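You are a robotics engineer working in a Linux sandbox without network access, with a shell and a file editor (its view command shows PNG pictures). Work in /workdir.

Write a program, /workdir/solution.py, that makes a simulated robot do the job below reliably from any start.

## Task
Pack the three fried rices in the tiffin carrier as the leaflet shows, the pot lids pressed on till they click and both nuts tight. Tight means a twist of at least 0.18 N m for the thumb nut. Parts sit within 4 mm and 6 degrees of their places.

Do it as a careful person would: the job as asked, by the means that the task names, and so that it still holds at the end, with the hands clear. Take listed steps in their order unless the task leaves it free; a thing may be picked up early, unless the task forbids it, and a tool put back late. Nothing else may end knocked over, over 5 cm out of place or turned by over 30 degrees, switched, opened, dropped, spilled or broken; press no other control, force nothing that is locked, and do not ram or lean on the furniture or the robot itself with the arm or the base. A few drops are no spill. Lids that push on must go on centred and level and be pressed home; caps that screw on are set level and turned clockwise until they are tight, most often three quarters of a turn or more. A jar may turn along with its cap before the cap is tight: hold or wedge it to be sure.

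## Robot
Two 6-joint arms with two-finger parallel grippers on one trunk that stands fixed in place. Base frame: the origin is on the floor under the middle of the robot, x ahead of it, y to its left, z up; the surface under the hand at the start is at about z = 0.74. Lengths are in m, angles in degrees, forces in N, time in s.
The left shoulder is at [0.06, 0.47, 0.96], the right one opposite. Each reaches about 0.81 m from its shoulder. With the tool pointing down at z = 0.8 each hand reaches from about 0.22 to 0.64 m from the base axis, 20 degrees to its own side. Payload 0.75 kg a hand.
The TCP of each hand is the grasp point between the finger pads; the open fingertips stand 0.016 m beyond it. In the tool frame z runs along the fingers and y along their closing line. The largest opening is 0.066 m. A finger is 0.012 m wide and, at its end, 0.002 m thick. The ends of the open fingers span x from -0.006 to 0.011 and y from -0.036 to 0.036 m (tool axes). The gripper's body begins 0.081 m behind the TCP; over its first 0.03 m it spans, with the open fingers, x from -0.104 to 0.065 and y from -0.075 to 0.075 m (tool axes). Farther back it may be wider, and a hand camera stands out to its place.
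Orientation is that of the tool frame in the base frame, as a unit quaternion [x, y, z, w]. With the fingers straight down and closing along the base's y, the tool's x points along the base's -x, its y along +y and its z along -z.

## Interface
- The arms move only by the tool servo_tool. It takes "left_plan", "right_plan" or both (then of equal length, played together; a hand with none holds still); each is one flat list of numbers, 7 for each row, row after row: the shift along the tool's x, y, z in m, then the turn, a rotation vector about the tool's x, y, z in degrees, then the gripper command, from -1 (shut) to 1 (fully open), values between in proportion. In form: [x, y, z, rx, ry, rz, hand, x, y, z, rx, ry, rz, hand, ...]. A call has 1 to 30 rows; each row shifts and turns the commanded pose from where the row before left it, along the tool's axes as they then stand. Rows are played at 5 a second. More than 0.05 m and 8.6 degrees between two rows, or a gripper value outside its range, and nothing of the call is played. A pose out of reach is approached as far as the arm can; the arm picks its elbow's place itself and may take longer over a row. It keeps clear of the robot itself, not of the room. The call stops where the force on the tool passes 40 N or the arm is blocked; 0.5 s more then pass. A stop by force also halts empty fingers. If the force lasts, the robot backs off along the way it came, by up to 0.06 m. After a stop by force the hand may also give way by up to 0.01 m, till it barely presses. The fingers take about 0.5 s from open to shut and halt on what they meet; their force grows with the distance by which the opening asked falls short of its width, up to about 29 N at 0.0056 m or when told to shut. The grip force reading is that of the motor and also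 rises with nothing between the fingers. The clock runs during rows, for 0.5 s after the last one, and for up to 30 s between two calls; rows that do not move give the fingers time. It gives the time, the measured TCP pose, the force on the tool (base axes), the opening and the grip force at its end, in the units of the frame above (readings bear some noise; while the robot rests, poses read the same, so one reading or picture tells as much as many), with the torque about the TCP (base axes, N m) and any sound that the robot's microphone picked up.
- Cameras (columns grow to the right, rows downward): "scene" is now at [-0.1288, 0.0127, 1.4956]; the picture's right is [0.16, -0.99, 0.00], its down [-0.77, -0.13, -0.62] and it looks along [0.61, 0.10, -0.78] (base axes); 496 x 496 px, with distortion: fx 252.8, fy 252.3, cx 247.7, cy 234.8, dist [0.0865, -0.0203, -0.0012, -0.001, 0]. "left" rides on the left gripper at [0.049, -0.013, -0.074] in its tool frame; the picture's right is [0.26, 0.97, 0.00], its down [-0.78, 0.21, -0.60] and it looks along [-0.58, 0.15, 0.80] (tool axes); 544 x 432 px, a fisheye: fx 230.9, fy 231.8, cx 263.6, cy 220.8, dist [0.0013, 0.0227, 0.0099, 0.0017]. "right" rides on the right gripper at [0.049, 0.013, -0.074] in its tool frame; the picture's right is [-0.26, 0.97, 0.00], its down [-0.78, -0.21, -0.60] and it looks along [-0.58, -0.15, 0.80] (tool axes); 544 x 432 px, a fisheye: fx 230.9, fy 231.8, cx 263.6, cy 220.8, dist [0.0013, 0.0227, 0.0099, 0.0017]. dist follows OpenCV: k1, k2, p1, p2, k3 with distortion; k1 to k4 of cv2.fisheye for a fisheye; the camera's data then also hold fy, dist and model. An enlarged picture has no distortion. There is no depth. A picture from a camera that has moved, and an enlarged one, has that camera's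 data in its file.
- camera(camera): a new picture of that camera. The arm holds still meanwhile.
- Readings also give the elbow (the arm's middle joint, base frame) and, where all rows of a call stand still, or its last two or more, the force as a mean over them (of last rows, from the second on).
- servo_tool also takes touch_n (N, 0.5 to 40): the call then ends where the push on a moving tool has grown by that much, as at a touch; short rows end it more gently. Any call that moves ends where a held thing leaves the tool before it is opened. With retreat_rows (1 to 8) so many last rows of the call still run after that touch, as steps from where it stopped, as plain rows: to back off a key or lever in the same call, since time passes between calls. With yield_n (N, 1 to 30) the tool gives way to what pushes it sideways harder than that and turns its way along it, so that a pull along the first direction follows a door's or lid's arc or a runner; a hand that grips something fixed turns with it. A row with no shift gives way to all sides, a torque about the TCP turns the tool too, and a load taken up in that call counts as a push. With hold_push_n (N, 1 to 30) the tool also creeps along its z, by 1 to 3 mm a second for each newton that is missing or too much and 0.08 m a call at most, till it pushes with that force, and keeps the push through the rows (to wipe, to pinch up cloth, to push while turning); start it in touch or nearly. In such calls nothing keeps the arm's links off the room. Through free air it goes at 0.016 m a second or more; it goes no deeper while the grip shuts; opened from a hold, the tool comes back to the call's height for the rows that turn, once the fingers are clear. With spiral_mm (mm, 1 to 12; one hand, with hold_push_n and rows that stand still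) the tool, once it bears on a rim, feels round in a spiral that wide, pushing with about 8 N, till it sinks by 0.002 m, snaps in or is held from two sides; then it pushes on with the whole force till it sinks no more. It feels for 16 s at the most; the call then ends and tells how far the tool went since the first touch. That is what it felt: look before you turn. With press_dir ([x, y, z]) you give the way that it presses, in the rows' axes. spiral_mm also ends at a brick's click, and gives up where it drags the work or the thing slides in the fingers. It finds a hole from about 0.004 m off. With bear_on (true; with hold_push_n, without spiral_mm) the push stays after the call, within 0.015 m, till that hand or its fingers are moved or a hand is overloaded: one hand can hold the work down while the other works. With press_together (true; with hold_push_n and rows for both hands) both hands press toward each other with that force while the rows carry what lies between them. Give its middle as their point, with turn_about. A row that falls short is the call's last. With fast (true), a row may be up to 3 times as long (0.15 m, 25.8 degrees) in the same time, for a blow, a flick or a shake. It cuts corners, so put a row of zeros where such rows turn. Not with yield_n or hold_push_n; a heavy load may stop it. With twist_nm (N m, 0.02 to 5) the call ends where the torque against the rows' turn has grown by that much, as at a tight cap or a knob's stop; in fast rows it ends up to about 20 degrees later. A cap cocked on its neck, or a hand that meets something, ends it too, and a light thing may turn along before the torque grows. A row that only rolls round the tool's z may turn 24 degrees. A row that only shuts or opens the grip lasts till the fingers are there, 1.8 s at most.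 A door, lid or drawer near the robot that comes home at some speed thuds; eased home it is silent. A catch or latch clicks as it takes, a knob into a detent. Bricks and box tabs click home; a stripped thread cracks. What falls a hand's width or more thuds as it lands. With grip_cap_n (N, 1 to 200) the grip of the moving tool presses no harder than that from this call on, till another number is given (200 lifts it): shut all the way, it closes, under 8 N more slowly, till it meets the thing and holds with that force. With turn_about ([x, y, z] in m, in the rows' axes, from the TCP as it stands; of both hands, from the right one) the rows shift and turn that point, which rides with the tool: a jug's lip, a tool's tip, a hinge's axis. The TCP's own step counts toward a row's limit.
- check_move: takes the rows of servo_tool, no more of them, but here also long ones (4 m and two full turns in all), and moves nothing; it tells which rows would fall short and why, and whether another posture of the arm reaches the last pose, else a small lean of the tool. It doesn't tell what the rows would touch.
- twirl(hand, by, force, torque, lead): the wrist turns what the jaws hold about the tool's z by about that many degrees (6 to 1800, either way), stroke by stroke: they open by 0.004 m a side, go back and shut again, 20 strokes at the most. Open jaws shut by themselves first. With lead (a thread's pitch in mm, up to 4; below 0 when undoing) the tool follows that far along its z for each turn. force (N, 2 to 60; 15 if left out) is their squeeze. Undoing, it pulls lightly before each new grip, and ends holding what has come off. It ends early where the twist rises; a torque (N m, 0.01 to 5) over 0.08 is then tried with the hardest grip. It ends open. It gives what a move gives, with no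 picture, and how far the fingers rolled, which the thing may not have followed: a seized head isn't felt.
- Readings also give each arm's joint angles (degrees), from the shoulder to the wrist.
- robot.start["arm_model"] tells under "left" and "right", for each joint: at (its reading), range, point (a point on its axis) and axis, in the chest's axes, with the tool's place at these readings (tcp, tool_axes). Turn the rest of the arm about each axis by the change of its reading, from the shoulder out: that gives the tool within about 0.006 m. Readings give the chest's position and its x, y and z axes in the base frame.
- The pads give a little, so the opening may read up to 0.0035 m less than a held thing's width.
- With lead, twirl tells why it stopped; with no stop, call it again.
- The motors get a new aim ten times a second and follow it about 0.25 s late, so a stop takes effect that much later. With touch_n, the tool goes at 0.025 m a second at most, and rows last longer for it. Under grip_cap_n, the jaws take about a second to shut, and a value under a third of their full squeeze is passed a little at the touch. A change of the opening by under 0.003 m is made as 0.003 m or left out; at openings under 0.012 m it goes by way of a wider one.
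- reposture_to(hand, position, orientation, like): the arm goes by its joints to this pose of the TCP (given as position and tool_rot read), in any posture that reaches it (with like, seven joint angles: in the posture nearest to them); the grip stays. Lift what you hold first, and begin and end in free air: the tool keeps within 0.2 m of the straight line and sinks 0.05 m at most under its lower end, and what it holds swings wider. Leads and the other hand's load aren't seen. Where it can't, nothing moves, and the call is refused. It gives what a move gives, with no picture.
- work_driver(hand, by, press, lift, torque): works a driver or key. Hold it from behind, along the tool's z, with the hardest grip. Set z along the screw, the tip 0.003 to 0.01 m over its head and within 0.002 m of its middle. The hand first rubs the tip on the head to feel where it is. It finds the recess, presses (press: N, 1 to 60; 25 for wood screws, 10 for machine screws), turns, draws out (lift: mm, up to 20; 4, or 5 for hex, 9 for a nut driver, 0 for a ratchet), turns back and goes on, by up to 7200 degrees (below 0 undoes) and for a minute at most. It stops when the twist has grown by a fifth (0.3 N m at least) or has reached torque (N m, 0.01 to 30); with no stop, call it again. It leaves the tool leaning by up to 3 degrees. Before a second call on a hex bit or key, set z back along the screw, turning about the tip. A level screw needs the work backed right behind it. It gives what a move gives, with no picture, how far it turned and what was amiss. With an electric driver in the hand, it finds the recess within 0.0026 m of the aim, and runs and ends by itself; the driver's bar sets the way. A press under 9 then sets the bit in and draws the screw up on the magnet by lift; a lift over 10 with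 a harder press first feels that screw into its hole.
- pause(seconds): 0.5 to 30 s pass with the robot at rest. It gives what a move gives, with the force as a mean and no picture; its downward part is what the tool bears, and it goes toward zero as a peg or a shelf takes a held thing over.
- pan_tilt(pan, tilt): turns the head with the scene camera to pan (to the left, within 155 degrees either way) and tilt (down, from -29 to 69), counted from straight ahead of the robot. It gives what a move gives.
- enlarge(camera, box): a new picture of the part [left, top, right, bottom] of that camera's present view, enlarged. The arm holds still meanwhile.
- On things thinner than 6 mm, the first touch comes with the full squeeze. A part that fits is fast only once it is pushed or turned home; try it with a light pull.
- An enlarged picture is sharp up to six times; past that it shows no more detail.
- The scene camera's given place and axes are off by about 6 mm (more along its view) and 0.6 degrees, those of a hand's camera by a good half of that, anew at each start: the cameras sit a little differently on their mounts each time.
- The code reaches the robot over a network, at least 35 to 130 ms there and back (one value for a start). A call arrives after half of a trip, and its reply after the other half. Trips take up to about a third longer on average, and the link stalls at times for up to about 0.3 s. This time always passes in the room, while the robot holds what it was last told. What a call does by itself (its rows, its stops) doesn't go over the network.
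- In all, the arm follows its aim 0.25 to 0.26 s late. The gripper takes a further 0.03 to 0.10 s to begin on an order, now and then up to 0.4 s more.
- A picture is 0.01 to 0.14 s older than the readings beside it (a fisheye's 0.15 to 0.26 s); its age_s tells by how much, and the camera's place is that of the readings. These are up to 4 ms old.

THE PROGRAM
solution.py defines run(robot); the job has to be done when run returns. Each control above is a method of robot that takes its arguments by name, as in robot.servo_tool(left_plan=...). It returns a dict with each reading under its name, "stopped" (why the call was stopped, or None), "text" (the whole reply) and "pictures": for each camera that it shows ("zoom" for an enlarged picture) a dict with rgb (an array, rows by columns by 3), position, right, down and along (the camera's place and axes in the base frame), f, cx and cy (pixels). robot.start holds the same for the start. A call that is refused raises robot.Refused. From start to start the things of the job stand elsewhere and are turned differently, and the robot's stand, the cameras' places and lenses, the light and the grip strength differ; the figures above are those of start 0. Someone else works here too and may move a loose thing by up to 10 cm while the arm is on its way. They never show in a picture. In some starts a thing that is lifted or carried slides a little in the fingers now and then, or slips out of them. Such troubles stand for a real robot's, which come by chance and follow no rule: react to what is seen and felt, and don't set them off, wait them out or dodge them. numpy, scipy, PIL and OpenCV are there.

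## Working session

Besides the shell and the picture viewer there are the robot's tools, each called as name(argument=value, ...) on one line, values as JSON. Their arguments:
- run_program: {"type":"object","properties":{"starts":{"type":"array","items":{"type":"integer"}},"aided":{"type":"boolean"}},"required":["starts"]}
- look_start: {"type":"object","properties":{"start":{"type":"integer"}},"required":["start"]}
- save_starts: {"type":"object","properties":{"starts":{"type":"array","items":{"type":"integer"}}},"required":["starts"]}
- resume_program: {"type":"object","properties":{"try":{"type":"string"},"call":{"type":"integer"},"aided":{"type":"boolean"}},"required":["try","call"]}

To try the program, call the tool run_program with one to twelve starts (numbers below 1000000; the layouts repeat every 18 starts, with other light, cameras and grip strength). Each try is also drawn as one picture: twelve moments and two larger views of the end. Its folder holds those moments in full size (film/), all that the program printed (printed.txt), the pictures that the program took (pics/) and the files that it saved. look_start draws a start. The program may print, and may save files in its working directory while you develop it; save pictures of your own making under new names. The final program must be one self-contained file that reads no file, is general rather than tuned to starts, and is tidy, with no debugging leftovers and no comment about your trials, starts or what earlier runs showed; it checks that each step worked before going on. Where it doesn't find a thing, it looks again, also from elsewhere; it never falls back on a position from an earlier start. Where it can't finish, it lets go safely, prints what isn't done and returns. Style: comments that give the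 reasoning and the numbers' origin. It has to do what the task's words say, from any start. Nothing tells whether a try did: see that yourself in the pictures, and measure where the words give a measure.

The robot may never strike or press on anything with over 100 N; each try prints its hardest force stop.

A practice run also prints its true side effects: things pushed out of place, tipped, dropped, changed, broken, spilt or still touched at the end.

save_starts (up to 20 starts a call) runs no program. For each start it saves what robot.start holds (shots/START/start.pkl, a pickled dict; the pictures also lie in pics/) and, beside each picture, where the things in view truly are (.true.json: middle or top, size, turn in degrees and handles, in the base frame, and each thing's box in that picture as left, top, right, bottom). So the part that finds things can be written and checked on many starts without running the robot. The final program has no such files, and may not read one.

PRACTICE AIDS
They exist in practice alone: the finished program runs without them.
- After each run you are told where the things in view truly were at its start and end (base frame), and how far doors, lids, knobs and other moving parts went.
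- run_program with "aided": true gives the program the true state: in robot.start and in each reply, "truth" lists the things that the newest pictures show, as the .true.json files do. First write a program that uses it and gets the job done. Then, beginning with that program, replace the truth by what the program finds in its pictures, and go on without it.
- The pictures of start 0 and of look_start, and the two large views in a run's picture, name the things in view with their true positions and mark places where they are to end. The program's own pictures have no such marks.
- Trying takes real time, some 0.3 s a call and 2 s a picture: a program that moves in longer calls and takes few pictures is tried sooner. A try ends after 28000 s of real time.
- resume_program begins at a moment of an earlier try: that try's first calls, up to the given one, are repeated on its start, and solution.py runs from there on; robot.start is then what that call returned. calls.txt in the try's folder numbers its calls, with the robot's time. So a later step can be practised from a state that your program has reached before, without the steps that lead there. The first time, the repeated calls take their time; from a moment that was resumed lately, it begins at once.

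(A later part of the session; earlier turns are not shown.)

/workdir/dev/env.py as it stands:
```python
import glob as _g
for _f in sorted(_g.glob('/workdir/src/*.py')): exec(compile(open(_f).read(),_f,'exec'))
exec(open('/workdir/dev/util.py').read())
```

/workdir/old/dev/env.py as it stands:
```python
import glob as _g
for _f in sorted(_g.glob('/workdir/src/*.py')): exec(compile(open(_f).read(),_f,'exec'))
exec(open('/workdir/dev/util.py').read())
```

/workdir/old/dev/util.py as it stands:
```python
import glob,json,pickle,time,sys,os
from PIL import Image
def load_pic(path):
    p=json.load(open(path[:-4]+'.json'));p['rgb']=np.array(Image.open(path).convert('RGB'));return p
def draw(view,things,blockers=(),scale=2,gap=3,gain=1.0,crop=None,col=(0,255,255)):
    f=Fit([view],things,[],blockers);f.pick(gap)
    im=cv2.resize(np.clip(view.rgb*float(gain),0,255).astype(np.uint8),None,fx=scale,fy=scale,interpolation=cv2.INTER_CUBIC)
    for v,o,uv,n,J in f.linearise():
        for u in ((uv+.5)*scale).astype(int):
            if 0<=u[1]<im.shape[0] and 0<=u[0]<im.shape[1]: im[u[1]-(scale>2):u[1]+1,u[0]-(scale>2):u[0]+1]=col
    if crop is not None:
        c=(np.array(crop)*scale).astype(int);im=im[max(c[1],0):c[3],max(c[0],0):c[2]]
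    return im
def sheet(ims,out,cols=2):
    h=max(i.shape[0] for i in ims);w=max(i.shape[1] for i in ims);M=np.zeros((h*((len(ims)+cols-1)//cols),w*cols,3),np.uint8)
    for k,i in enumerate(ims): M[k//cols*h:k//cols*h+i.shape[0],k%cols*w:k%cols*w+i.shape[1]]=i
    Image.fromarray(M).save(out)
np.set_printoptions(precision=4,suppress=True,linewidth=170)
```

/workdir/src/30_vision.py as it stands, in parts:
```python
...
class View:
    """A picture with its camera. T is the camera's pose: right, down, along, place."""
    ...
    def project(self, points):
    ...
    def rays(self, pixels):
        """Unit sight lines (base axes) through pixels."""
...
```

View /workdir/tmp/a.png

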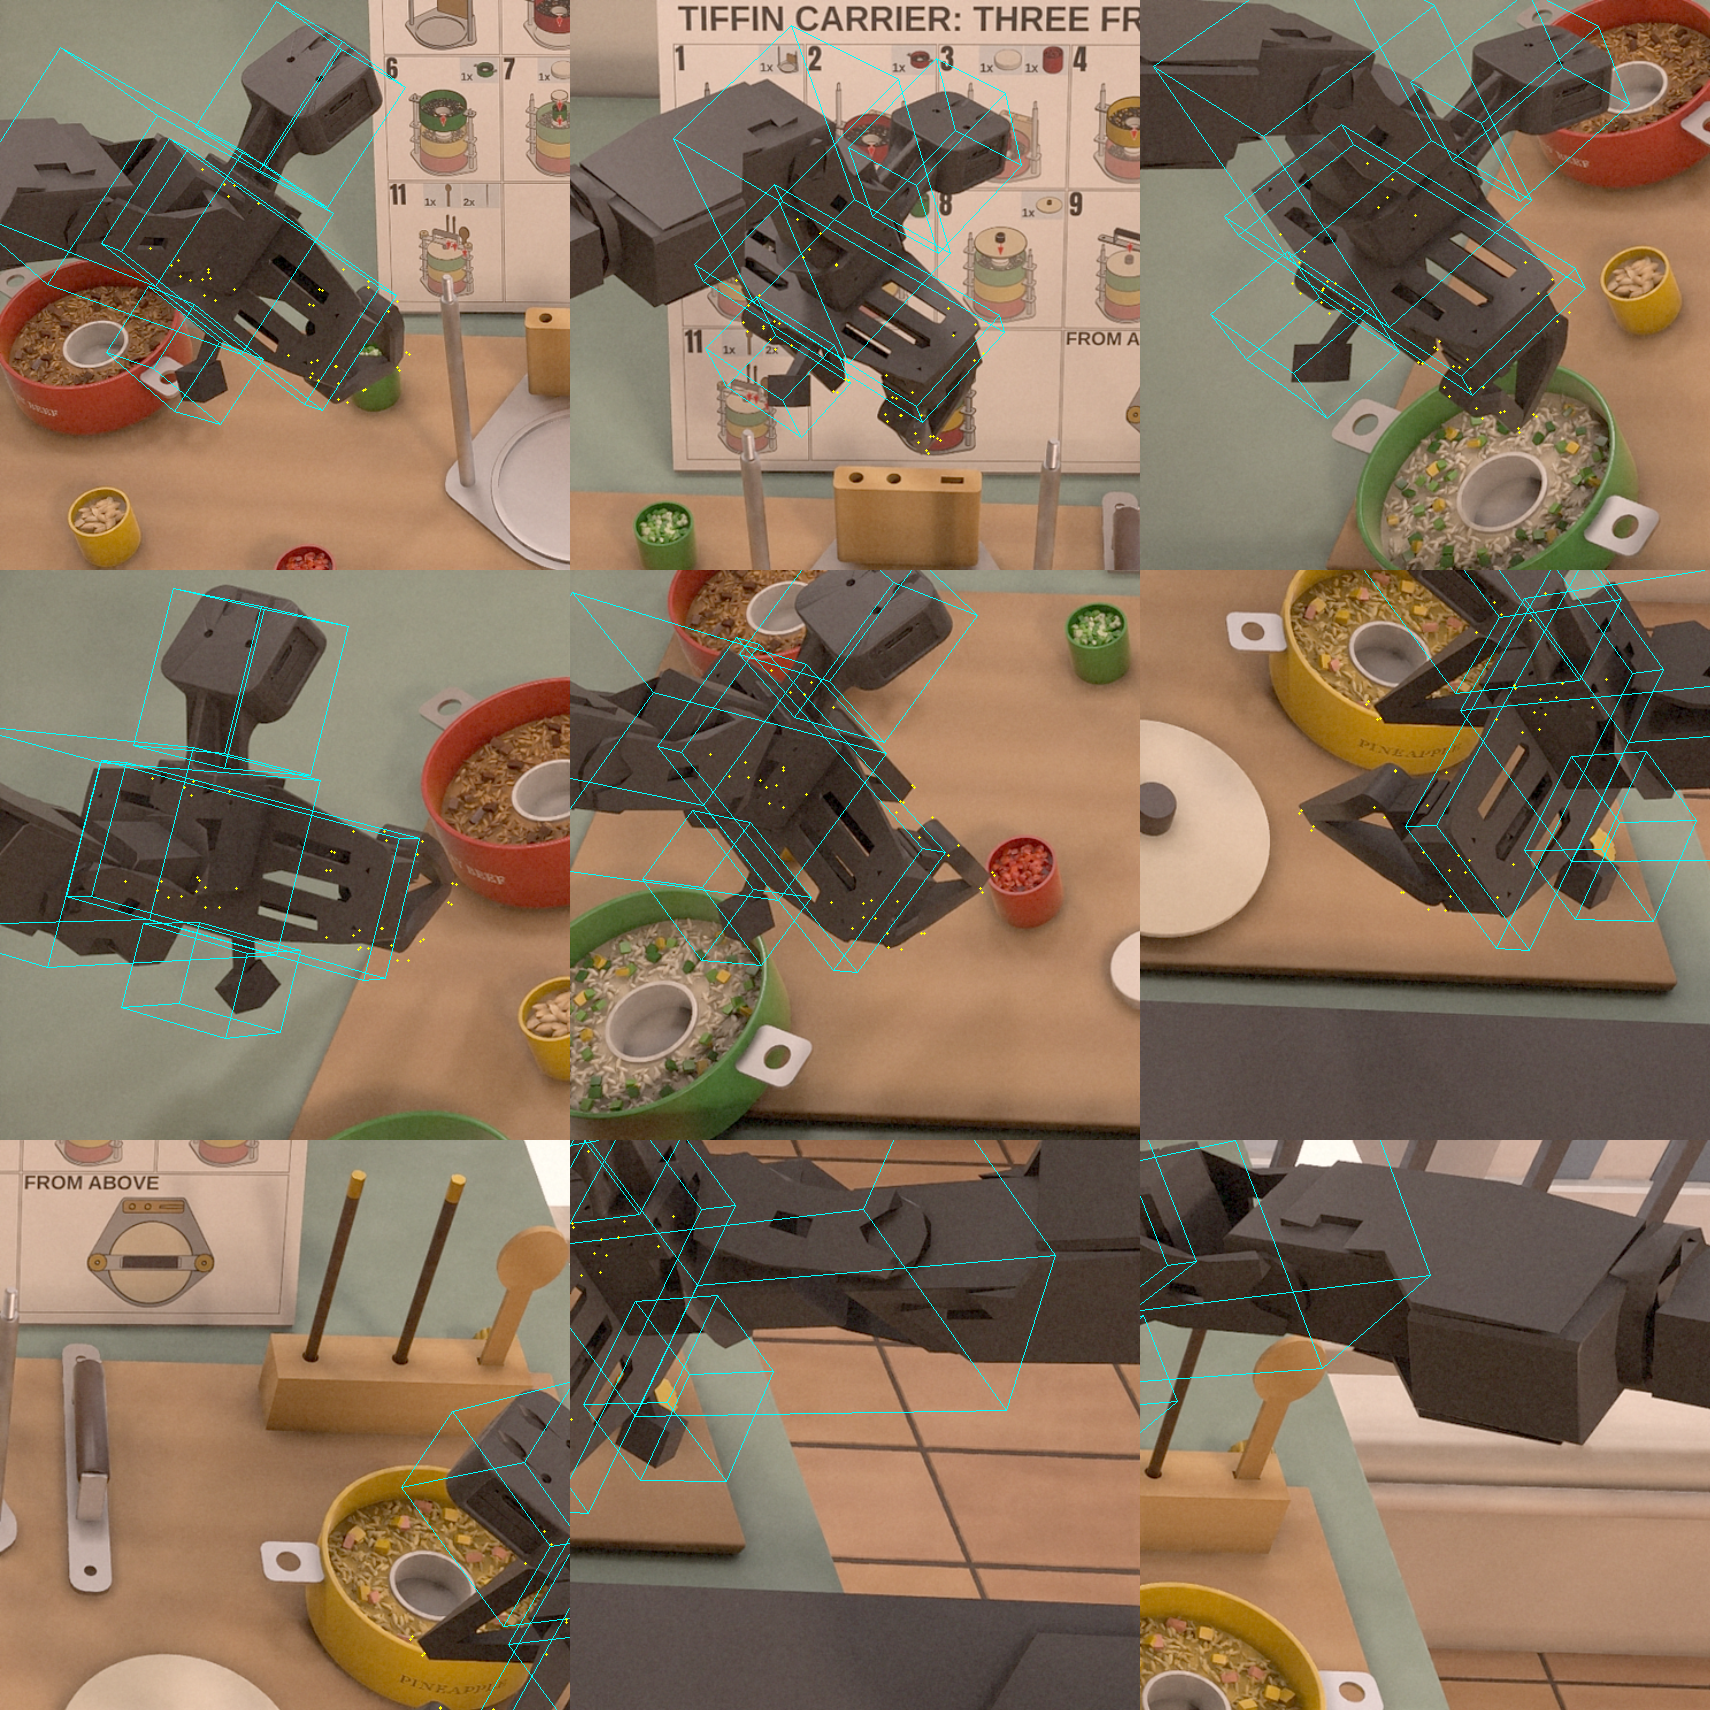

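```bash
cd /workdir && grep -n "enlarge" runs/005_start3/calls.txt | sed -n '4p;16,24p' | cut -c1-200; for n in 046_right 047_zoom 053_zoom 052_zoom; do python -c "
import json;d=json.load(open('runs/005_start3/pics/$n.json'));print({k:v for k,v in d.items() if k in('f','fy','cx','cy','along','age_s')})"; done; head -5 runs/005_start3/calls.txt | cut -c1-200
```

```text
10:10 11.8 s enlarge
33:33 40.3 s enlarge
34:34 40.4 s enlarge
37:37 41.9 s enlarge
38:38 42.1 s enlarge
41:41 43.9 s enlarge
42:42 44.0 s enlarge
45:45 48.8 s enlarge
46:46 48.9 s enlarge
47:47 49.1 s enlarge
{'along': [0.672, 0.6989, -0.2447], 'f': 230.9, 'cx': 263.6, 'cy': 220.8, 'fy': 231.8, 'age_s': 0.172}
{'along': [0.6719, 0.699, -0.2447], 'f': 2029.4, 'cx': 4351.8, 'cy': 4351.8, 'age_s': 0.165}
{'along': [0.8057, 0.5887, -0.0651], 'f': 2029.4, 'cx': 4351.8, 'cy': 4351.8, 'age_s': 0.173}
{'along': [0.8058, 0.5887, -0.065], 'f': 290.4, 'cx': 622.6, 'cy': 622.6, 'age_s': 0.166}
1 2.9 s servo_tool
2 5.7 s servo_tool
3 6.9 s pan_tilt
4 7.0 s camera
5 7.2 s enlarge
```

```bash
cd /workdir/dev && python - <<'EOF'
exec(open('/workdir/dev/env.py').read());import kin
log=pickle.load(open('/workdir/runs/006_start2/log.pkl','rb'))
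for tag,cl,cr,r,k in log:
    if tag=='fing':v=View(r['pictures'][k['h']])
    if tag=='fzoom':
        z=View(r['pictures']['zoom']);z.T=v.T;print(z.f,z.centre+.5,r['text']);print(v.project(v.T[:3,3]+z.rays([[0,0],[543,0],[543,543],[0,543],[272,0],[0,272],[272,272]])).round(1));break
for st in(3,):
  log=pickle.load(open('/workdir/runs/005_start3/log.pkl','rb'))
  for tag,cl,cr,r,k in log:
    if tag=='pic':v=View(r['pictures'][k['h']])
    if tag=='zoom' and k['cam']!='scene':
        z=View(r['pictures']['zoom']);z.T=v.T;print(z.f,z.centre+.5,v.project(v.T[:3,3]+z.rays([[0,0],[543,543]])).round(1).ravel(),r['text'][:150])
EOF
```

```text
[453.2 453.2] [267.9 287.9] 1.96 times; it has an f, cx and cy of its own
[[149.9  98.2]
 [379.3  98.7]
 [381.1 330.2]
 [148.1 330.7]
 [265.2  88.9]
 [139.8 213.2]
 [265.4 212.4]]
[2029.4 2029.4] [444.7 423.7] [214.  173.3 274.3 234. ] 8.79 times; it has an f, cx and cy of its own
[832.5 832.5] [243.6 589.8] [205.2  79.5 342.9 207.9] 3.61 times; it has an f, cx and cy of its own
[447.1 447.1] [374.8 704.5] [142.9  -6.7 343.5 143.2] 1.94 times; it has an f, cx and cy of its own
[277.6 277.6] [282.3 461.2] [123.8  -8.3 436.6 275.2] 1.20 times; it has an f, cx and cy of its own
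[526.4 526.4] [420.9 388.2] [120.7  88.4 314.6 285.8] 2.28 times; it has an f, cx and cy of its own
[1277.9 1277.9] [223.7 904.7] [228.1  77.9 318.4 157.6] 5.53 times; it has an f, cx and cy of its own
[1259. 1259.] [ 825.9 1021.7] [144.5  73.  214.3 137.3] 5.45 times; it has an f, cx and cy of its own
[630.6 630.6] [249.1 692.8] [194.6  28.8 362.6 169.7] 2.73 times; it has an f, cx and cy of its own
[996.9 996.9] [532.7 432.4] [154.7 132.  265.6 246. ] 4.32 times; it has an f, cx and cy of its own
[2029.4 2029.4] [4351.8 4351.8] [36.9 -6.8 47.8  4.1] 8.79 times; it has an f, cx and cy of its own
[290.4 290.4] [622.6 622.6] [ 37.   -6.7 203.  160. ] 1.26 times; it has an f, cx and cy of its own
[2029.4 2029.4] [4351.8 4351.8] [36.9 -6.8 47.8  4.1] 8.79 times; it has an f, cx and cy of its own
```

```bash
cd /workdir; ls; ls src dev runs; wc -l src/* dev/*.py; cat src/00_head.py src/10_geometry.py src/20_shapes.py
```

```text
dev
lay.py
mont.py
old
pics
runs
shots
solution.py
src
start0
tmp
dev:
bundle.py
dims.py
dims2.py
e3.py
e4.py
env.py
err.py
f1.py
f2.py
f3.py
f4.py
g1.py
id1.py
id2.py
id3.py
id4.py
id5.py
kin.py
mk.sh
plot.py
shapes_param.py
t1.py
t2.py
t3.py
util.py

runs:
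002_start0
003_start3
004_start11
004_start16
004_start3
004_start8
005_start11
005_start16
005_start3
005_start8
006_start10
006_start14
006_start2
006_start6

src:
00_head.py
10_geometry.py
20_shapes.py
25_parts.py
30_vision.py
    9 src/00_head.py
   89 src/10_geometry.py
  135 src/20_shapes.py
  176 src/25_parts.py
  264 src/30_vision.py
   37 dev/bundle.py
   64 dev/dims.py
   30 dev/dims2.py
   58 dev/e3.py
   54 dev/e4.py
    3 dev/env.py
   40 dev/err.py
   10 dev/f1.py
   29 dev/f2.py
   35 dev/f3.py
   47 dev/f4.py
   23 dev/g1.py
   17 dev/id1.py
    6 dev/id2.py
   17 dev/id3.py
   11 dev/id4.py
    9 dev/id5.py
   63 dev/kin.py
   11 dev/plot.py
   84 dev/shapes_param.py
    8 dev/t1.py
   17 dev/t2.py
    8 dev/t3.py
   29 dev/util.py
 1383 total
from functools import lru_cache
from itertools import product

import cv2
import numpy as np
from scipy.spatial import ConvexHull
from scipy.spatial.transform import Rotation

PIXEL_ORIGIN = 0.5
# ---------------------------------------------------------------- geometry
MM = 0.001
UP = np.array([0.0, 0.0, 1.0])
rad, deg, norm = np.radians, np.degrees, np.linalg.norm


def rot_y(a):
    c, s = np.cos(a), np.sin(a)
    return np.array([[c, 0, s], [0, 1, 0], [-s, 0, c]])


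def rot_z(a):
    c, s = np.cos(a), np.sin(a)
    return np.array([[c, -s, 0], [s, c, 0], [0, 0, 1]])


def rot(vector):
    """Rotation matrix of a rotation vector."""
    return cv2.Rodrigues(np.array(vector, float))[0]


def rotvec(R):
    return Rotation.from_matrix(R).as_rotvec()


def pose(p=(0, 0, 0), R=None):
    T = np.eye(4)
    T[:3, 3] = p
    if R is not None:
        T[:3, :3] = R
    return T


def inv(T):
    return pose(-T[:3, :3].T @ T[:3, 3], T[:3, :3].T)


def apply(T, points):
    return np.asarray(points, float) @ T[:3, :3].T + T[:3, 3]


def shifted(T, shift):
    return pose(T[:3, 3] + shift, T[:3, :3])


def twisted(T, twist, centre=None):
    """T moved by a twist (shift, rotation vector about centre), in base axes."""
    centre = T[:3, 3] if centre is None else centre
    R = rot(twist[3:])
    return pose(centre + twist[:3] + R @ (T[:3, 3] - centre), R @ T[:3, :3])


def twist_to(A, B):
    """The twist about A's origin that takes pose A to pose B."""
    return np.r_[B[:3, 3] - A[:3, 3], rotvec(B[:3, :3] @ A[:3, :3].T)]


def unit(v):
    v = np.asarray(v, float)
    return v / np.maximum(norm(v, axis=-1, keepdims=True), 1e-12)


def cross(a, b):
    """np.cross without its overhead."""
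    return np.stack([a[..., 1] * b[..., 2] - a[..., 2] * b[..., 1],
                     a[..., 2] * b[..., 0] - a[..., 0] * b[..., 2],
                     a[..., 0] * b[..., 1] - a[..., 1] * b[..., 0]], -1)


def align(a, b):
    """The smallest rotation that takes direction a to direction b."""
    axis = cross(a, b)
    return rot(unit(axis) * np.arctan2(norm(axis), a @ b))


def yaw_of(T):
    return np.arctan2(T[1, 0] - T[0, 1], T[0, 0] + T[1, 1])


def tilt_of(T):
    return np.arccos(np.clip(T[2, 2], -1, 1))


def wrap(a, period=2 * np.pi):
    return (a + period / 2) % period - period / 2


def heading(a):
    return np.array([np.cos(a), np.sin(a), 0.0])
# ---------------------------------------------------------------- shapes
class Shape:
    """A rigid thing as a few primitives in its own frame. They are given in mm and kept in m.

    It knows its edges (to find it in pictures), what it hides from a camera,
    and the distance to its solid (to keep the hands clear of it).
    """

    def __init__(self, step=1.0):
        self.step = step * MM
        self.points, self.tangents, self.cloud = np.zeros((3, 0, 3))
        self.cones, self.tubes, self.boxes, self.hulls = [], [], [], []

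    def _edge(self, points, tangents):
        self.points = np.vstack([self.points, points * MM])
        self.tangents = np.vstack([self.tangents, unit(tangents)])

    def _solid(self, points):
        self.cloud = np.vstack([self.cloud, np.array(points) * MM])
        self.low, self.high = self.cloud.min(0), self.cloud.max(0)
        self.middle, self.radius = (self.low + self.high) / 2, norm(self.high - self.low) / 2

    def line(self, *corners):
        for a, b in zip(np.array(corners, float), np.array(corners[1:], float)):
            n = max(2, int(norm(b - a) * MM / self.step))
            self._edge(a + np.outer((np.arange(n) + 0.5) / n, b - a), np.tile(b - a, (n, 1)))

    def circle(self, r, z, at=(0, 0), arc=(0, 2 * np.pi)):
        span = arc[1] - arc[0]
        n = max(int(r * MM * span / self.step), int(span * 5), 2)
        a = arc[0] + span * (np.arange(n) + 0.5) / n
        c, s = np.cos(a), np.sin(a)
        self._edge(np.c_[at[0] + r * c, at[1] + r * s, np.full(n, z)], np.c_[-s, c, 0 * a])

    def outline(self, circles, z):
        """A belt round circles (x, y, r), which are listed anticlockwise."""
        normals = []
        for (x0, y0, r0), (x1, y1, r1) in zip(circles, circles[1:] + circles[:1]):
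            normals.append(np.arctan2(y1 - y0, x1 - x0) - np.arccos((r0 - r1) / np.hypot(x1 - x0, y1 - y0)))
            self.line([x0, y0, z] + r0 * heading(normals[-1]), [x1, y1, z] + r1 * heading(normals[-1]))
        for (x, y, r), a, b in zip(circles, np.roll(normals, 1), normals):
            self.circle(r, z, (x, y), (a, a + (b - a) % (2 * np.pi)))

    def sides(self, r0, z0, r1, z1, at=(0, 0)):
        """The two outlines of an upright cone; they move with the viewpoint."""
        self.cones.append((r0 * MM, z0 * MM, r1 * MM, z1 * MM, np.array(at) * MM))

    def tube(self, r, z0, z1, at=(0, 0), bore=0.0):
        self.tubes.append((r * MM, z0 * MM, z1 * MM, np.array(at) * MM, bore * MM))
        turns = np.linspace(0, 2 * np.pi, 4 * int(r / 5 + 1), endpoint=False)
        levels = np.linspace(z0, z1, 2 + int((z1 - z0) / max(10, r)))
        self._solid([[*at, z] + r * heading(a) for a in turns for z in levels])

    def cylinder(self, r, z0, z1, at=(0, 0)):
        self.circle(r, z0, at)
        self.circle(r, z1, at)
        self.sides(r, z0, r, z1, at)
        self.tube(r, z0, z1, at)

    def box(self, xs, ys, zs):
        low, high = np.sort([xs, ys, zs]).T
        self.boxes.append((low * MM, high * MM))
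        grid = np.array(list(product(*(np.linspace(a, b, min(2 + int((b - a) / 12), 14)) for a, b in zip(low, high)))))
        self._solid(grid[((grid == low) | (grid == high)).sum(1) >= 2])

    def hull(self, corners):
        self.hulls.append(np.unique(ConvexHull(np.array(corners) * MM).equations.round(6), axis=0))
        self._solid(corners)

    def edges(self, eye):
        """Edge points and their tangents as seen from eye (own frame)."""
        P, D = [self.points], [self.tangents]
        for r0, z0, r1, z1, at in self.cones:
            v = eye[:2] - at
            r_eye = r0 + (r1 - r0) * (eye[2] - z0) / (z1 - z0)
            if norm(v) <= abs(r_eye) * 1.02:
                continue
            n = max(3, int(abs(z1 - z0) / self.step))
            for sign in (-1, 1):
                u = heading(np.arctan2(v[1], v[0]) + sign * np.arccos(r_eye / norm(v)))
                a, b = np.r_[at, z0] + r0 * u, np.r_[at, z1] + r1 * u
                P.append(a + np.outer((np.arange(n) + 0.5) / n, b - a))
                D.append(np.tile(unit(b - a), (n, 1)))
        return np.vstack(P), np.vstack(D)

    def hides(self, points, eye, slack):
        """Which sight lines from points to eye (own frame) pass through the solid,
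        made smaller by slack so that a thing does not hide its own edges."""
        d = eye - points
        d[np.abs(d) < 1e-9] = 1e-9
        hidden = np.zeros(len(points), bool)

        def slab(low, high, p, d):
            t0, t1 = (low - p) / d, (high - p) / d
            return np.maximum(np.minimum(t0, t1).max(1), 0), np.minimum(np.maximum(t0, t1).min(1), 1)

        t0, t1 = slab(self.low + min(slack, 0), self.high - min(slack, 0), points, d)
        near = np.flatnonzero(t0 < t1)
        if not len(near):
            return hidden
        p, d = points[near], d[near]
        hit = np.zeros(len(near), bool)
        for low, high in self.boxes:
            t0, t1 = slab(low + slack, high - slack, p, d)
            hit |= t0 < t1
        a = (d[:, :2] ** 2).sum(1)
        for r, z0, z1, at, bore in self.tubes:
            t0, t1 = slab(z0 + slack, z1 - slack, p[:, 2:], d[:, 2:])
            o = p[:, :2] - at
            closest = np.clip(-(o * d[:, :2]).sum(1) / a, t0, t1)
            r_at = [norm(o + t[:, None] * d[:, :2], axis=1) for t in (closest, t0, t1)]
            hit |= (t0 < t1) & (r_at[0] < r - slack) & (np.maximum(r_at[1], r_at[2]) > bore + slack)
        for planes in self.hulls:
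            rate = d @ planes[:, :3].T
            t = -(p @ planes[:, :3].T + planes[:, 3] + slack) / np.where(rate == 0, 1e-12, rate)
            hit |= np.where(rate < 0, t, 0).max(1).clip(0) < np.where(rate >= 0, t, 1).min(1).clip(max=1)
        hidden[near] = hit
        return hidden

    def distance(self, p):
        """Signed distance from points (own frame) to the solid."""
        best = np.full(len(p), np.inf)

        def outside(gaps):
            return norm(np.maximum(gaps, 0), axis=1) + np.minimum(gaps.max(1), 0)

        for low, high in self.boxes:
            best = np.minimum(best, outside(np.maximum(low - p, p - high)))
        for r, z0, z1, at, bore in self.tubes:
            rho = np.hypot(p[:, 0] - at[0], p[:, 1] - at[1])
            side = np.maximum(rho - r, bore - rho) if bore else rho - r
            best = np.minimum(best, outside(np.c_[side, np.maximum(z0 - p[:, 2], p[:, 2] - z1)]))
        for planes in self.hulls:
            best = np.minimum(best, (p @ planes[:, :3].T + planes[:, 3]).max(1))
        return best
```

```bash
cd /workdir; cat src/25_parts.py src/30_vision.py
```

```text
# ---------------------------------------------------------------- the parts
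# All sizes are in mm, measured from close-up pictures. A part's origin is the middle of its underside.
ROD = 76        # the rods, and the holes for them, lie this far from the carrier's axis
BOTH = (-1, 1)


def make_tier():
    s = Shape()
    s.circle(60, 49.5)
    s.circle(57.1, 49.5)
    s.circle(60, 4.3)
    s.sides(60, 4.3, 60, 48)
    s.tube(60, 4.3, 49.5, bore=57.1)
    s.tube(59, 4.3, 26)                                 # the rice
    s.tube(55.5, 0, 4.3)                                # the foot
    s.circle(21.4, 28)                                  # the well for the pot
    s.circle(19, 28)
    for k in BOTH:                                      # the lugs
        s.line([-12, k * 62, 43], [-12, k * 84, 43])
        s.line([12, k * 62, 43], [12, k * 84, 43])
        s.line([-8, k * 89, 43], [8, k * 89, 43])
        s.circle(5.5, 43, (0, k * ROD))
        s.box((-12, 12), (k * 59, k * 89), (40, 43))
    return s


def make_pot():
    s = Shape()
    s.cylinder(18, 1.5, 34)
    s.circle(16.5, 34)
    s.tube(16.5, 0, 1.5)
    return s


def make_cap():
    s = Shape()
    s.cylinder(20.6, 0, 9.6)
    return s


def make_lid():
    s = Shape()
    s.cylinder(60, 5.5, 8.8)
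    s.tube(55.5, 0, 5.5)
    s.tube(35, 8.8, 11.5)
    s.cylinder(10.3, 13.6, 29.6)                        # the knob
    return s


def make_frame():
    s = Shape()
    s.circle(60.3, 7.1)
    s.circle(56.4, 7.1)
    s.outline([(0, 0, 66.3), (0, -ROD, 15.2), (90.8, -41.5, 4), (90.8, 41.5, 4), (0, ROD, 15.2)], 3.7)
    s.tube(66, 0, 3.7)
    for k in BOTH:
        at = (0, k * ROD)
        s.tube(15, 0, 3.7, at)
        s.cylinder(5, 4, 171, at)
        s.sides(2.9, 172, 2.9, 186, at)                 # the threaded tip
        s.circle(1.9, 188, at)
        s.tube(2.9, 171, 187.5, at)
        s.line([82 + k * 9, -39, 70], [82 + k * 9, 39, 70])
        s.line([77, k * 43, 70], [87, k * 43, 70])
    s.line([73, -39, 4], [73, 39, 4])                   # the cutlery holder
    s.box((73, 91), (-43, 43), (0, 70))
    s.circle(4.2, 70, (82, 30))
    s.circle(4.2, 70, (82, 8))
    s.line([79.4, -32.6, 70], [84.6, -32.6, 70], [84.6, -19.4, 70], [79.4, -19.4, 70], [79.4, -32.6, 70])
    return s


def make_handle():
    s = Shape()
    s.outline([(0, -78, 11), (0, 78, 11)], 3.8)
    s.box((-11, 11), (-84, 84), (0, 3.8))
    for k in BOTH:
        s.circle(3.2, 3.8, (0, k * ROD))
        s.line([-7, k * 42.4, 4], [-7, k * 42.4, 41], [7, k * 42.4, 41], [7, k * 42.4, 4])
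        s.box((-7, 7), (k * 40, k * 42.4), (3.8, 41))
    s.box((-6.5, 6.5), (-40, 40), (30, 43))             # the grip
    return s


def make_nut():
    s = Shape(0.6)
    s.cylinder(13, 5.5, 14)
    s.circle(2.7, 14)
    s.cylinder(6.8, 0, 5.5)
    return s


def make_stick():
    s = Shape()
    s.sides(2.6, 0, 3.5, 180)
    s.circle(2.6, 0)
    s.circle(3.5, 168)                                  # the brass end
    s.circle(3.5, 180)
    s.tube(2.6, 0, 90)
    s.tube(3, 90, 180)
    return s


def make_paddle():
    s = Shape()
    for k in BOTH:
        s.line([0, k * 6, 0], [0, k * 6, 105])
    s.line(*[[0, 17 * np.sin(a), 128 - 23 * np.cos(a)] for a in np.linspace(0.4, 2 * np.pi - 0.4, 24)])
    s.box((-2, 2), (-6, 6), (0, 149))
    s.box((-2, 2), (-14, 14), (116, 140))
    return s


def make_board():
    """The board with its cutlery rack. The origin is the middle of its top."""
    s = Shape(3)
    s.line([-170, -410, 0], [170, -410, 0], [170, 410, 0], [-170, 410, 0], [-170, -410, 0])
    s.line([-170, -410, -8], [-170, 410, -8])
    s.box((-170, 170), (-410, 410), (-9, 0))
    corners = [(118, -375), (152, -375), (152, -235), (118, -235), (118, -375)]
    for z in (0, 45):
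        s.line(*[[x, y, z] for x, y in corners])
    for x, y in corners[:4]:
        s.line([x, y, 0], [x, y, 45])
    s.box((118, 152), (-375, -235), (0, 45))
    return s


SHAPES = {"tier": make_tier(), "pot": make_pot(), "cap": make_cap(), "lid": make_lid(), "frame": make_frame(),
          "handle": make_handle(), "nut": make_nut(), "stick": make_stick(), "paddle": make_paddle(),
          "board": make_board()}

TIPS = np.array([3.5, 0, 16]) * MM      # the middle of the fingertips in the tool frame


@lru_cache(None)
def gripper(opening):
    """The hand in the tool frame at an opening in mm. The fingers are wedges, whose
    inner faces part by 6 degrees each behind the tips."""
    s = Shape(0.5)
    for k in BOTH:
        def finger(*corners):
            return [[x, k * (opening / 2 + y), z] for x, y, z in corners]
        s.line(*finger((7.7, 0, 16), (-0.6, -0.1, 15.6)))
        s.line(*finger((-1.7, 0.06, 14), (-23.1, 6.08, -45)))
        s.line(*finger((8.7, 2.03, 16), (15.8, 18.05, -20)))
        s.line(*finger((1.6, 2.08, -4), (-13.3, 6.22, -45)))
        s.line(*finger((2.9, 2.15, -4), (8.3, 5.06, -32)))
        s.hull(finger((8, 0, 16), (-1, 0, 16), (8.7, 2, 16), (-1, 2, 16), (18, 5.6, -38), (19, 26, -38),
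                      (-26, 7.5, -56), (-20, 26, -56), (18, 7.5, -56)))
        s.hull(finger(*[(x, y, z) for x, z in ((18, -38), (27, -45), (27, -53), (20, -60), (20, -81), (-26, -81), (-26, -56))
                        for y in ((16 - z) * 0.105, 27)]))
    s.box((-30, 30), (-75, 75), (-95, -81))             # the rail
    s.box((-45, 30), (-32, 32), (-215, -95))            # motor and wrist
    s.box((-110, -45), (-22, 22), (-140, -88))          # a mount on the far side
    s.box((30, 66), (-26, 26), (-105, -72))             # the hand camera
    return s


class Thing:
    """A shape at a pose in the base frame."""

    def __init__(self, kind, T, shape=None, colour=None):
        self.kind, self.T, self.colour = kind, T, colour
        self.shape = shape or SHAPES[kind]

    def __repr__(self):
        return f"{self.colour} {self.kind}" if self.colour else self.kind

    @property
    def p(self):
        return self.T[:3, 3]

    @property
    def middle(self):
        return apply(self.T, self.shape.middle)
# ---------------------------------------------------------------- pictures
# Changes are taken relative to the brightness, so that an edge's strength does not
# depend on the light. Colour counts more than brightness, which shadows change too.
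TONE = np.array([[0.33, 1.1, 0.45], [0.34, -1.1, 0.45], [0.33, 0, -0.9]], np.float32)
EDGE = 0.03     # relative change per pixel that counts as half an edge


class View:
    """A picture with its camera. T is the camera's pose: right, down, along, place."""

    def __init__(self, picture, T=None):
        self.rgb = np.asarray(picture["rgb"])
        self.height, self.width = self.rgb.shape[:2]
        self.f = np.array([picture["f"], picture.get("fy", picture["f"])])
        self.centre = np.array([picture["cx"], picture["cy"]]) - PIXEL_ORIGIN
        self.model, self.dist = picture.get("model"), picture.get("dist")
        axes = np.column_stack([picture[k] for k in ("right", "down", "along")])
        self.given = pose(picture["position"], Rotation.from_matrix(axes).as_matrix())
        self.T = self.given.copy() if T is None else T
        self.smooth = cv2.GaussianBlur(self.rgb.astype(np.float32), (0, 0), 0.8) + 14
        self._maps = {}

    def project(self, points):
        c = (points - self.T[:3, 3]) @ self.T[:3, :3]
        if self.model == "fisheye":
            rho = np.maximum(np.hypot(c[..., 0], c[..., 1]), 1e-9)
            a = np.arctan2(rho, c[..., 2])
            k, b = self.dist, np.minimum(a, 1.5) ** 2
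            xy = c[..., :2] * (a * (1 + b * (k[0] + b * (k[1] + b * (k[2] + b * k[3])))) / rho)[..., None]
        else:
            xy = c[..., :2] / np.maximum(c[..., 2:], 1e-4)
            if self.dist is not None:
                k1, k2, p1, p2, _ = self.dist
                x, y = xy[..., 0], xy[..., 1]
                b = np.minimum(x * x + y * y, 3.0)
                g = 1 + b * (k1 + b * k2)
                xy = np.stack([x * g + 2 * p1 * x * y + p2 * (b + 2 * x * x),
                               y * g + 2 * p2 * x * y + p1 * (b + 2 * y * y)], -1)
        return xy * self.f + self.centre

    def rays(self, pixels):
        """Unit sight lines (base axes) through pixels."""
        xy = (np.asarray(pixels, float).reshape(-1, 2) - self.centre) / self.f
        if self.model == "fisheye":
            r = np.maximum(norm(xy, axis=1), 1e-9)
            a, k = r.copy(), self.dist
            for _ in range(12):
                b = a * a
                a = 0.4 * a + 0.6 * r / (1 + b * (k[0] + b * (k[1] + b * (k[2] + b * k[3]))))
            c = np.c_[xy * (np.sin(a) / r)[:, None], np.cos(a)]
        else:
            if self.dist is not None:
                xy = cv2.undistortPoints(xy[:, None], np.eye(3), np.array(self.dist))[:, 0]
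            c = unit(np.c_[xy, np.ones(len(xy))])
        return c @ self.T[:3, :3].T

    def on_level(self, pixels, z):
        """Where the sight lines through pixels meet the level z."""
        d = self.rays(pixels)
        return self.T[:3, 3] + d * ((z - self.T[2, 3]) / np.minimum(d[:, 2], -1e-3))[:, None]

    def shows(self, uv, margin=3):
        ok = ((uv >= margin) & (uv <= np.array([self.width, self.height]) - 1 - margin)).all(-1)
        if self.model == "fisheye":     # the lens draws a circle of 272 px radius
            ok &= norm(uv - self.centre, axis=-1) < 266 - margin
        return ok

    def edge_maps(self, reach):
        """Edge strength (0..1) for 8 directions of the normal, spread by reach pixels."""
        if not self._maps:
            tone = cv2.transform(cv2.log(self.smooth), TONE.T)
            gx, gy = (cv2.Sobel(tone, -1, *d, scale=1 / 8) for d in ((1, 0), (0, 1)))
            xx, yy, xy = (cv2.GaussianBlur(cv2.transform(a * b, np.ones((1, 3))), (0, 0), 1.0)
                          for a, b in ((gx, gx), (gy, gy), (gx, gy)))
            scale = 1 / (xx + yy + EDGE ** 2)
            along, across = (xx - yy) * scale, 2 * xy * scale
            self._maps[0] = [np.maximum(along * np.float32(np.cos(a)) + across * np.float32(np.sin(a)), 0) ** 2
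                             for a in np.arange(8) * np.pi / 4]
        if reach not in self._maps:
            disc = cv2.getStructuringElement(cv2.MORPH_RECT, (2 * (reach // 2) + 1,) * 2)
            self._maps[reach] = np.array([cv2.blur(cv2.dilate(m, disc), (reach | 1,) * 2) for m in self._maps[0]])
        return self._maps[reach]


def sample(image, uv):
    """Bilinear samples of an image at pixel places of shape (n, m, 2)."""
    return cv2.remap(image, uv.astype(np.float32), None, cv2.INTER_LINEAR, borderMode=cv2.BORDER_REPLICATE)


class Freedom:
    """Things and views that may move together about centre, with covariance cov
    (shift in m, turn in rad, base axes)."""

    def __init__(self, members, centre, cov):
        self.members, self.centre = list(members), np.array(centre, float)
        values, vectors = np.linalg.eigh(np.diag(np.square(cov)) if np.ndim(cov) == 1 else cov)
        keep = values > 1e-14
        self.root = vectors[:, keep] * np.sqrt(values[keep])
        self.cov = self.root @ self.root.T


def spread(shift, turn):
    """Standard deviations for a Freedom from mm and degrees (one value or three)."""
    return np.r_[np.broadcast_to(shift, 3) * 1e-3, rad(np.broadcast_to(turn, 3))]


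class Fit:
    """Moves things and cameras till the things' edges lie on the pictures' edges.

    The unknowns x are the Freedoms' twists in units of their standard deviations.
    """

    def __init__(self, views, things, freedoms, blockers=(), gap=4.0):
        self.views, self.things, self.freedoms, self.gap = views, list(things), freedoms, gap
        self.blockers = [b for b in blockers if b not in self.things]
        self.start = {m: m.T for f in freedoms for m in f.members}
        self.cuts = np.cumsum([0] + [f.root.shape[1] for f in freedoms])
        self.x = np.zeros(self.cuts[-1])
        self.support, self.seen, self.score = {}, {}, 0.0

    def move_to(self, x):
        self.x = x
        for member, T in self.start.items():
            for i, f in reversed(list(enumerate(self.freedoms))):
                if member in f.members:
                    T = twisted(T, f.root @ x[self.cuts[i]:self.cuts[i + 1]], f.centre)
            member.T = T

    def pick(self, gap, margin=3):
        """Choose edge points that each view can see, about gap pixels apart."""
        self.picked = []
        for view in self.views:
            eye, parts = view.T[:3, 3], []
            for k, thing in enumerate(self.things):
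                if not any((thing in f.members) != (view in f.members) for f in self.freedoms) and self.freedoms:
                    continue
                P, D = thing.shape.edges(apply(inv(thing.T), eye))
                W = apply(thing.T, P)
                uv = view.project(W)
                run = norm(view.project(W + D @ thing.T[:3, :3].T * thing.shape.step) - uv, axis=1)
                ok = view.shows(uv, margin)
                total = np.cumsum(np.minimum(run / gap, 1) * ok)
                keep = np.flatnonzero(np.diff(np.floor(total), prepend=0) > 0)
                parts.append((np.full(len(keep), k), P[keep], D[keep], W[keep]))
            if not parts:
                continue
            owner, P, D, W = (np.concatenate(a) for a in zip(*parts))
            free = np.ones(len(W), bool)
            for thing in self.things + self.blockers:
                back = inv(thing.T)
                slack = 0.0003 if thing in self.things else -0.001
                free &= ~thing.shape.hides(apply(back, W), apply(back, eye), slack)
            if free.any():
                self.picked.append((view, owner[free], P[free], D[free]))

    def linearise(self):
        """For each view: pixels, normals, and how the pixels move with x."""
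        poses = np.array([t.T for t in self.things])
        for view, owner, P, D in self.picked:
            R = poses[owner, :3, :3]
            W = np.einsum("nij,nj->ni", R, P) + poses[owner, :3, 3]
            uv = view.project(W)
            G = np.stack([(view.project(W + e) - uv) / 1e-5 for e in np.eye(3) * 1e-5], -1)
            along = unit(np.einsum("nij,nj->ni", G, np.einsum("nij,nj->ni", R, D)))
            J = np.zeros((len(W), 2, len(self.x)))
            for i, f in enumerate(self.freedoms):
                sign = np.array([t in f.members for t in self.things], float)[owner] - (view in f.members)
                if sign.any():
                    full = np.concatenate([G, cross((W - f.centre)[:, None], G)], -1)
                    J[:, :, self.cuts[i]:self.cuts[i + 1]] = full @ f.root * sign[:, None, None]
            yield view, owner, uv, np.c_[-along[:, 1], along[:, 0]], J

    def search(self, tries=1500, points=350):
        """Coarse stage: random poses drawn from the prior, scored on spread edge
        maps, then drawn again closer and closer round the best ones."""
        self.pick(self.gap, margin=-20)
        data = list(self.linearise())
        if not data:
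            return self
        rng = np.random.default_rng(0)
        skip = max(1, sum(len(d[2]) for d in data) // points)
        data = [(v, uv[::skip], np.rint(np.arctan2(n[::skip, 1], n[::skip, 0]) * 8 / np.pi).astype(int) % 8, J[::skip])
                for v, _, uv, n, J in data]
        J = np.concatenate([d[3] for d in data]).reshape(-1, len(self.x))
        power, modes = np.linalg.eigh(J.T @ J * 2 / len(J))
        pixels = np.sqrt(np.maximum(power, 1e-9))     # mean pixel travel per sigma of each mode
        count = len(J) / 2
        best, radius = np.zeros((1, len(self.x))), pixels.max()
        while True:
            reach = int(np.clip(radius / 2.5, 1, 9)) | 1
            steps = rng.standard_normal((tries, len(self.x))) * np.minimum(radius / pixels, 1.2) @ modes.T
            X = best[np.arange(tries) % len(best)] + steps
            X[:len(best)] = best
            score = -0.004 * ((X + self.x) ** 2).sum(1)
            for view, uv, way, J in data:
                at = (X.astype(np.float32) @ J.reshape(-1, len(self.x)).T.astype(np.float32)
                      + (uv.ravel() + 0.5).astype(np.float32)).astype(np.int32)
                u, v = at[:, 0::2].clip(0, view.width - 1), at[:, 1::2].clip(0, view.height - 1)
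                score += view.edge_maps(reach).ravel()[(way * view.height + v) * view.width + u].sum(1) / count
            best = X[np.argsort(-score)[:max(4, int(min(radius, 10) * 4))]]
            if radius < 1.0:
                break
            radius *= 0.5
            tries = max(400, tries * 2 // 3)
        self.move_to(self.x + best[0])
        return self

    def refine(self, widths=(3.0, 1.5, 0.8)):
        """Fine stage: pull each point onto an edge along its normal, by weights
        that narrow from round to round (widths in pixels)."""
        information = np.eye(len(self.x))
        for turn, width in enumerate(widths):
            if turn in (0, len(widths) - 1):
                self.pick(self.gap)
            data = list(self.linearise())
            if not data:
                self.support = {t: 0.0 for t in self.things}
                self.seen = {t: 0 for t in self.things}
                return self
            found = [edge_peaks(view, uv, n, int(2.5 * width) + 3) for view, _, uv, n, _ in data]
            place, strength = (np.concatenate(a) for a in zip(*found))
            A = np.concatenate([np.einsum("ni,nij->nj", n, J) for _, _, _, n, J in data])
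            owner = np.concatenate([d[1] for d in data])
            # Neighbouring points err alike, so a thing's points count as 40 at most.
            share = np.minimum(1, 40 / np.bincount(owner).clip(1))[owner] ** 0.75
            dx = np.zeros(len(self.x))
            for w in (width, width * 0.8, width * 0.6, width * 0.6):
                w = max(w, 0.6)
                like = strength * np.exp(-0.5 * ((place - (A @ dx)[:, None]) / w) ** 2)
                total = like.sum(1)
                weight = total / (total + 0.15) * share / 0.5 ** 2
                target = (like * place).sum(1) / (total + 1e-9)
                information = np.eye(len(self.x)) + A.T @ (A * weight[:, None])
                dx = np.linalg.solve(information, A.T @ (weight * target) - self.x)
            self.move_to(self.x + dx)
        self.miss = place - (A @ dx)[:, None]
        self.hit = (strength * np.exp(-0.5 * self.miss ** 2)).max(1)
        self.seen = {t: int((owner == k).sum()) for k, t in enumerate(self.things)}
        self.support = {t: self.hit[owner == k].sum() / max(self.seen[t], 1) for k, t in enumerate(self.things)}
        self.score = self.hit.mean()
        self.cov = np.linalg.inv(information)
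        for i, f in enumerate(self.freedoms):
            part = slice(self.cuts[i], self.cuts[i + 1])
            f.cov = f.root @ self.cov[part, part] @ f.root.T
        return self


def edge_peaks(view, uv, normals, reach):
    """The three strongest edges within reach pixels along each normal:
    their offsets and strengths (0..1)."""
    steps = np.arange(-reach - 2, reach + 3)
    line = uv[:, None] + normals[:, None] * steps[:, None]
    side = 1.5 * np.c_[normals[:, 1], -normals[:, 0]][:, None]
    left, middle, right = (sample(view.smooth, line + s * side) for s in (-1, 0, 1))
    profile = (left + middle + right) / 3
    level = profile[:, :-4] + profile[:, 4:]
    rise = profile[:, 2:] - profile[:, :-2]
    a, b, c, skew = (np.sqrt((((d / level) @ TONE) ** 2).sum(2)) for d in
                     (rise[:, :-2], rise[:, 1:-1], rise[:, 2:], (right - left)[:, 2:-2]))
    # skew is large where an edge crosses at an angle.
    strength = ((b > a) & (b >= c)) * b * b / (b * b + 1.3 * skew ** 2 + EDGE ** 2)
    place = steps[2:-2] + 0.5 * (a - c) / np.minimum(a - 2 * b + c, -1e-9)
    top = np.argsort(-strength, 1)[:, :3]
    return np.take_along_axis(place, top, 1).clip(-reach, reach), np.take_along_axis(strength, top, 1)
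```

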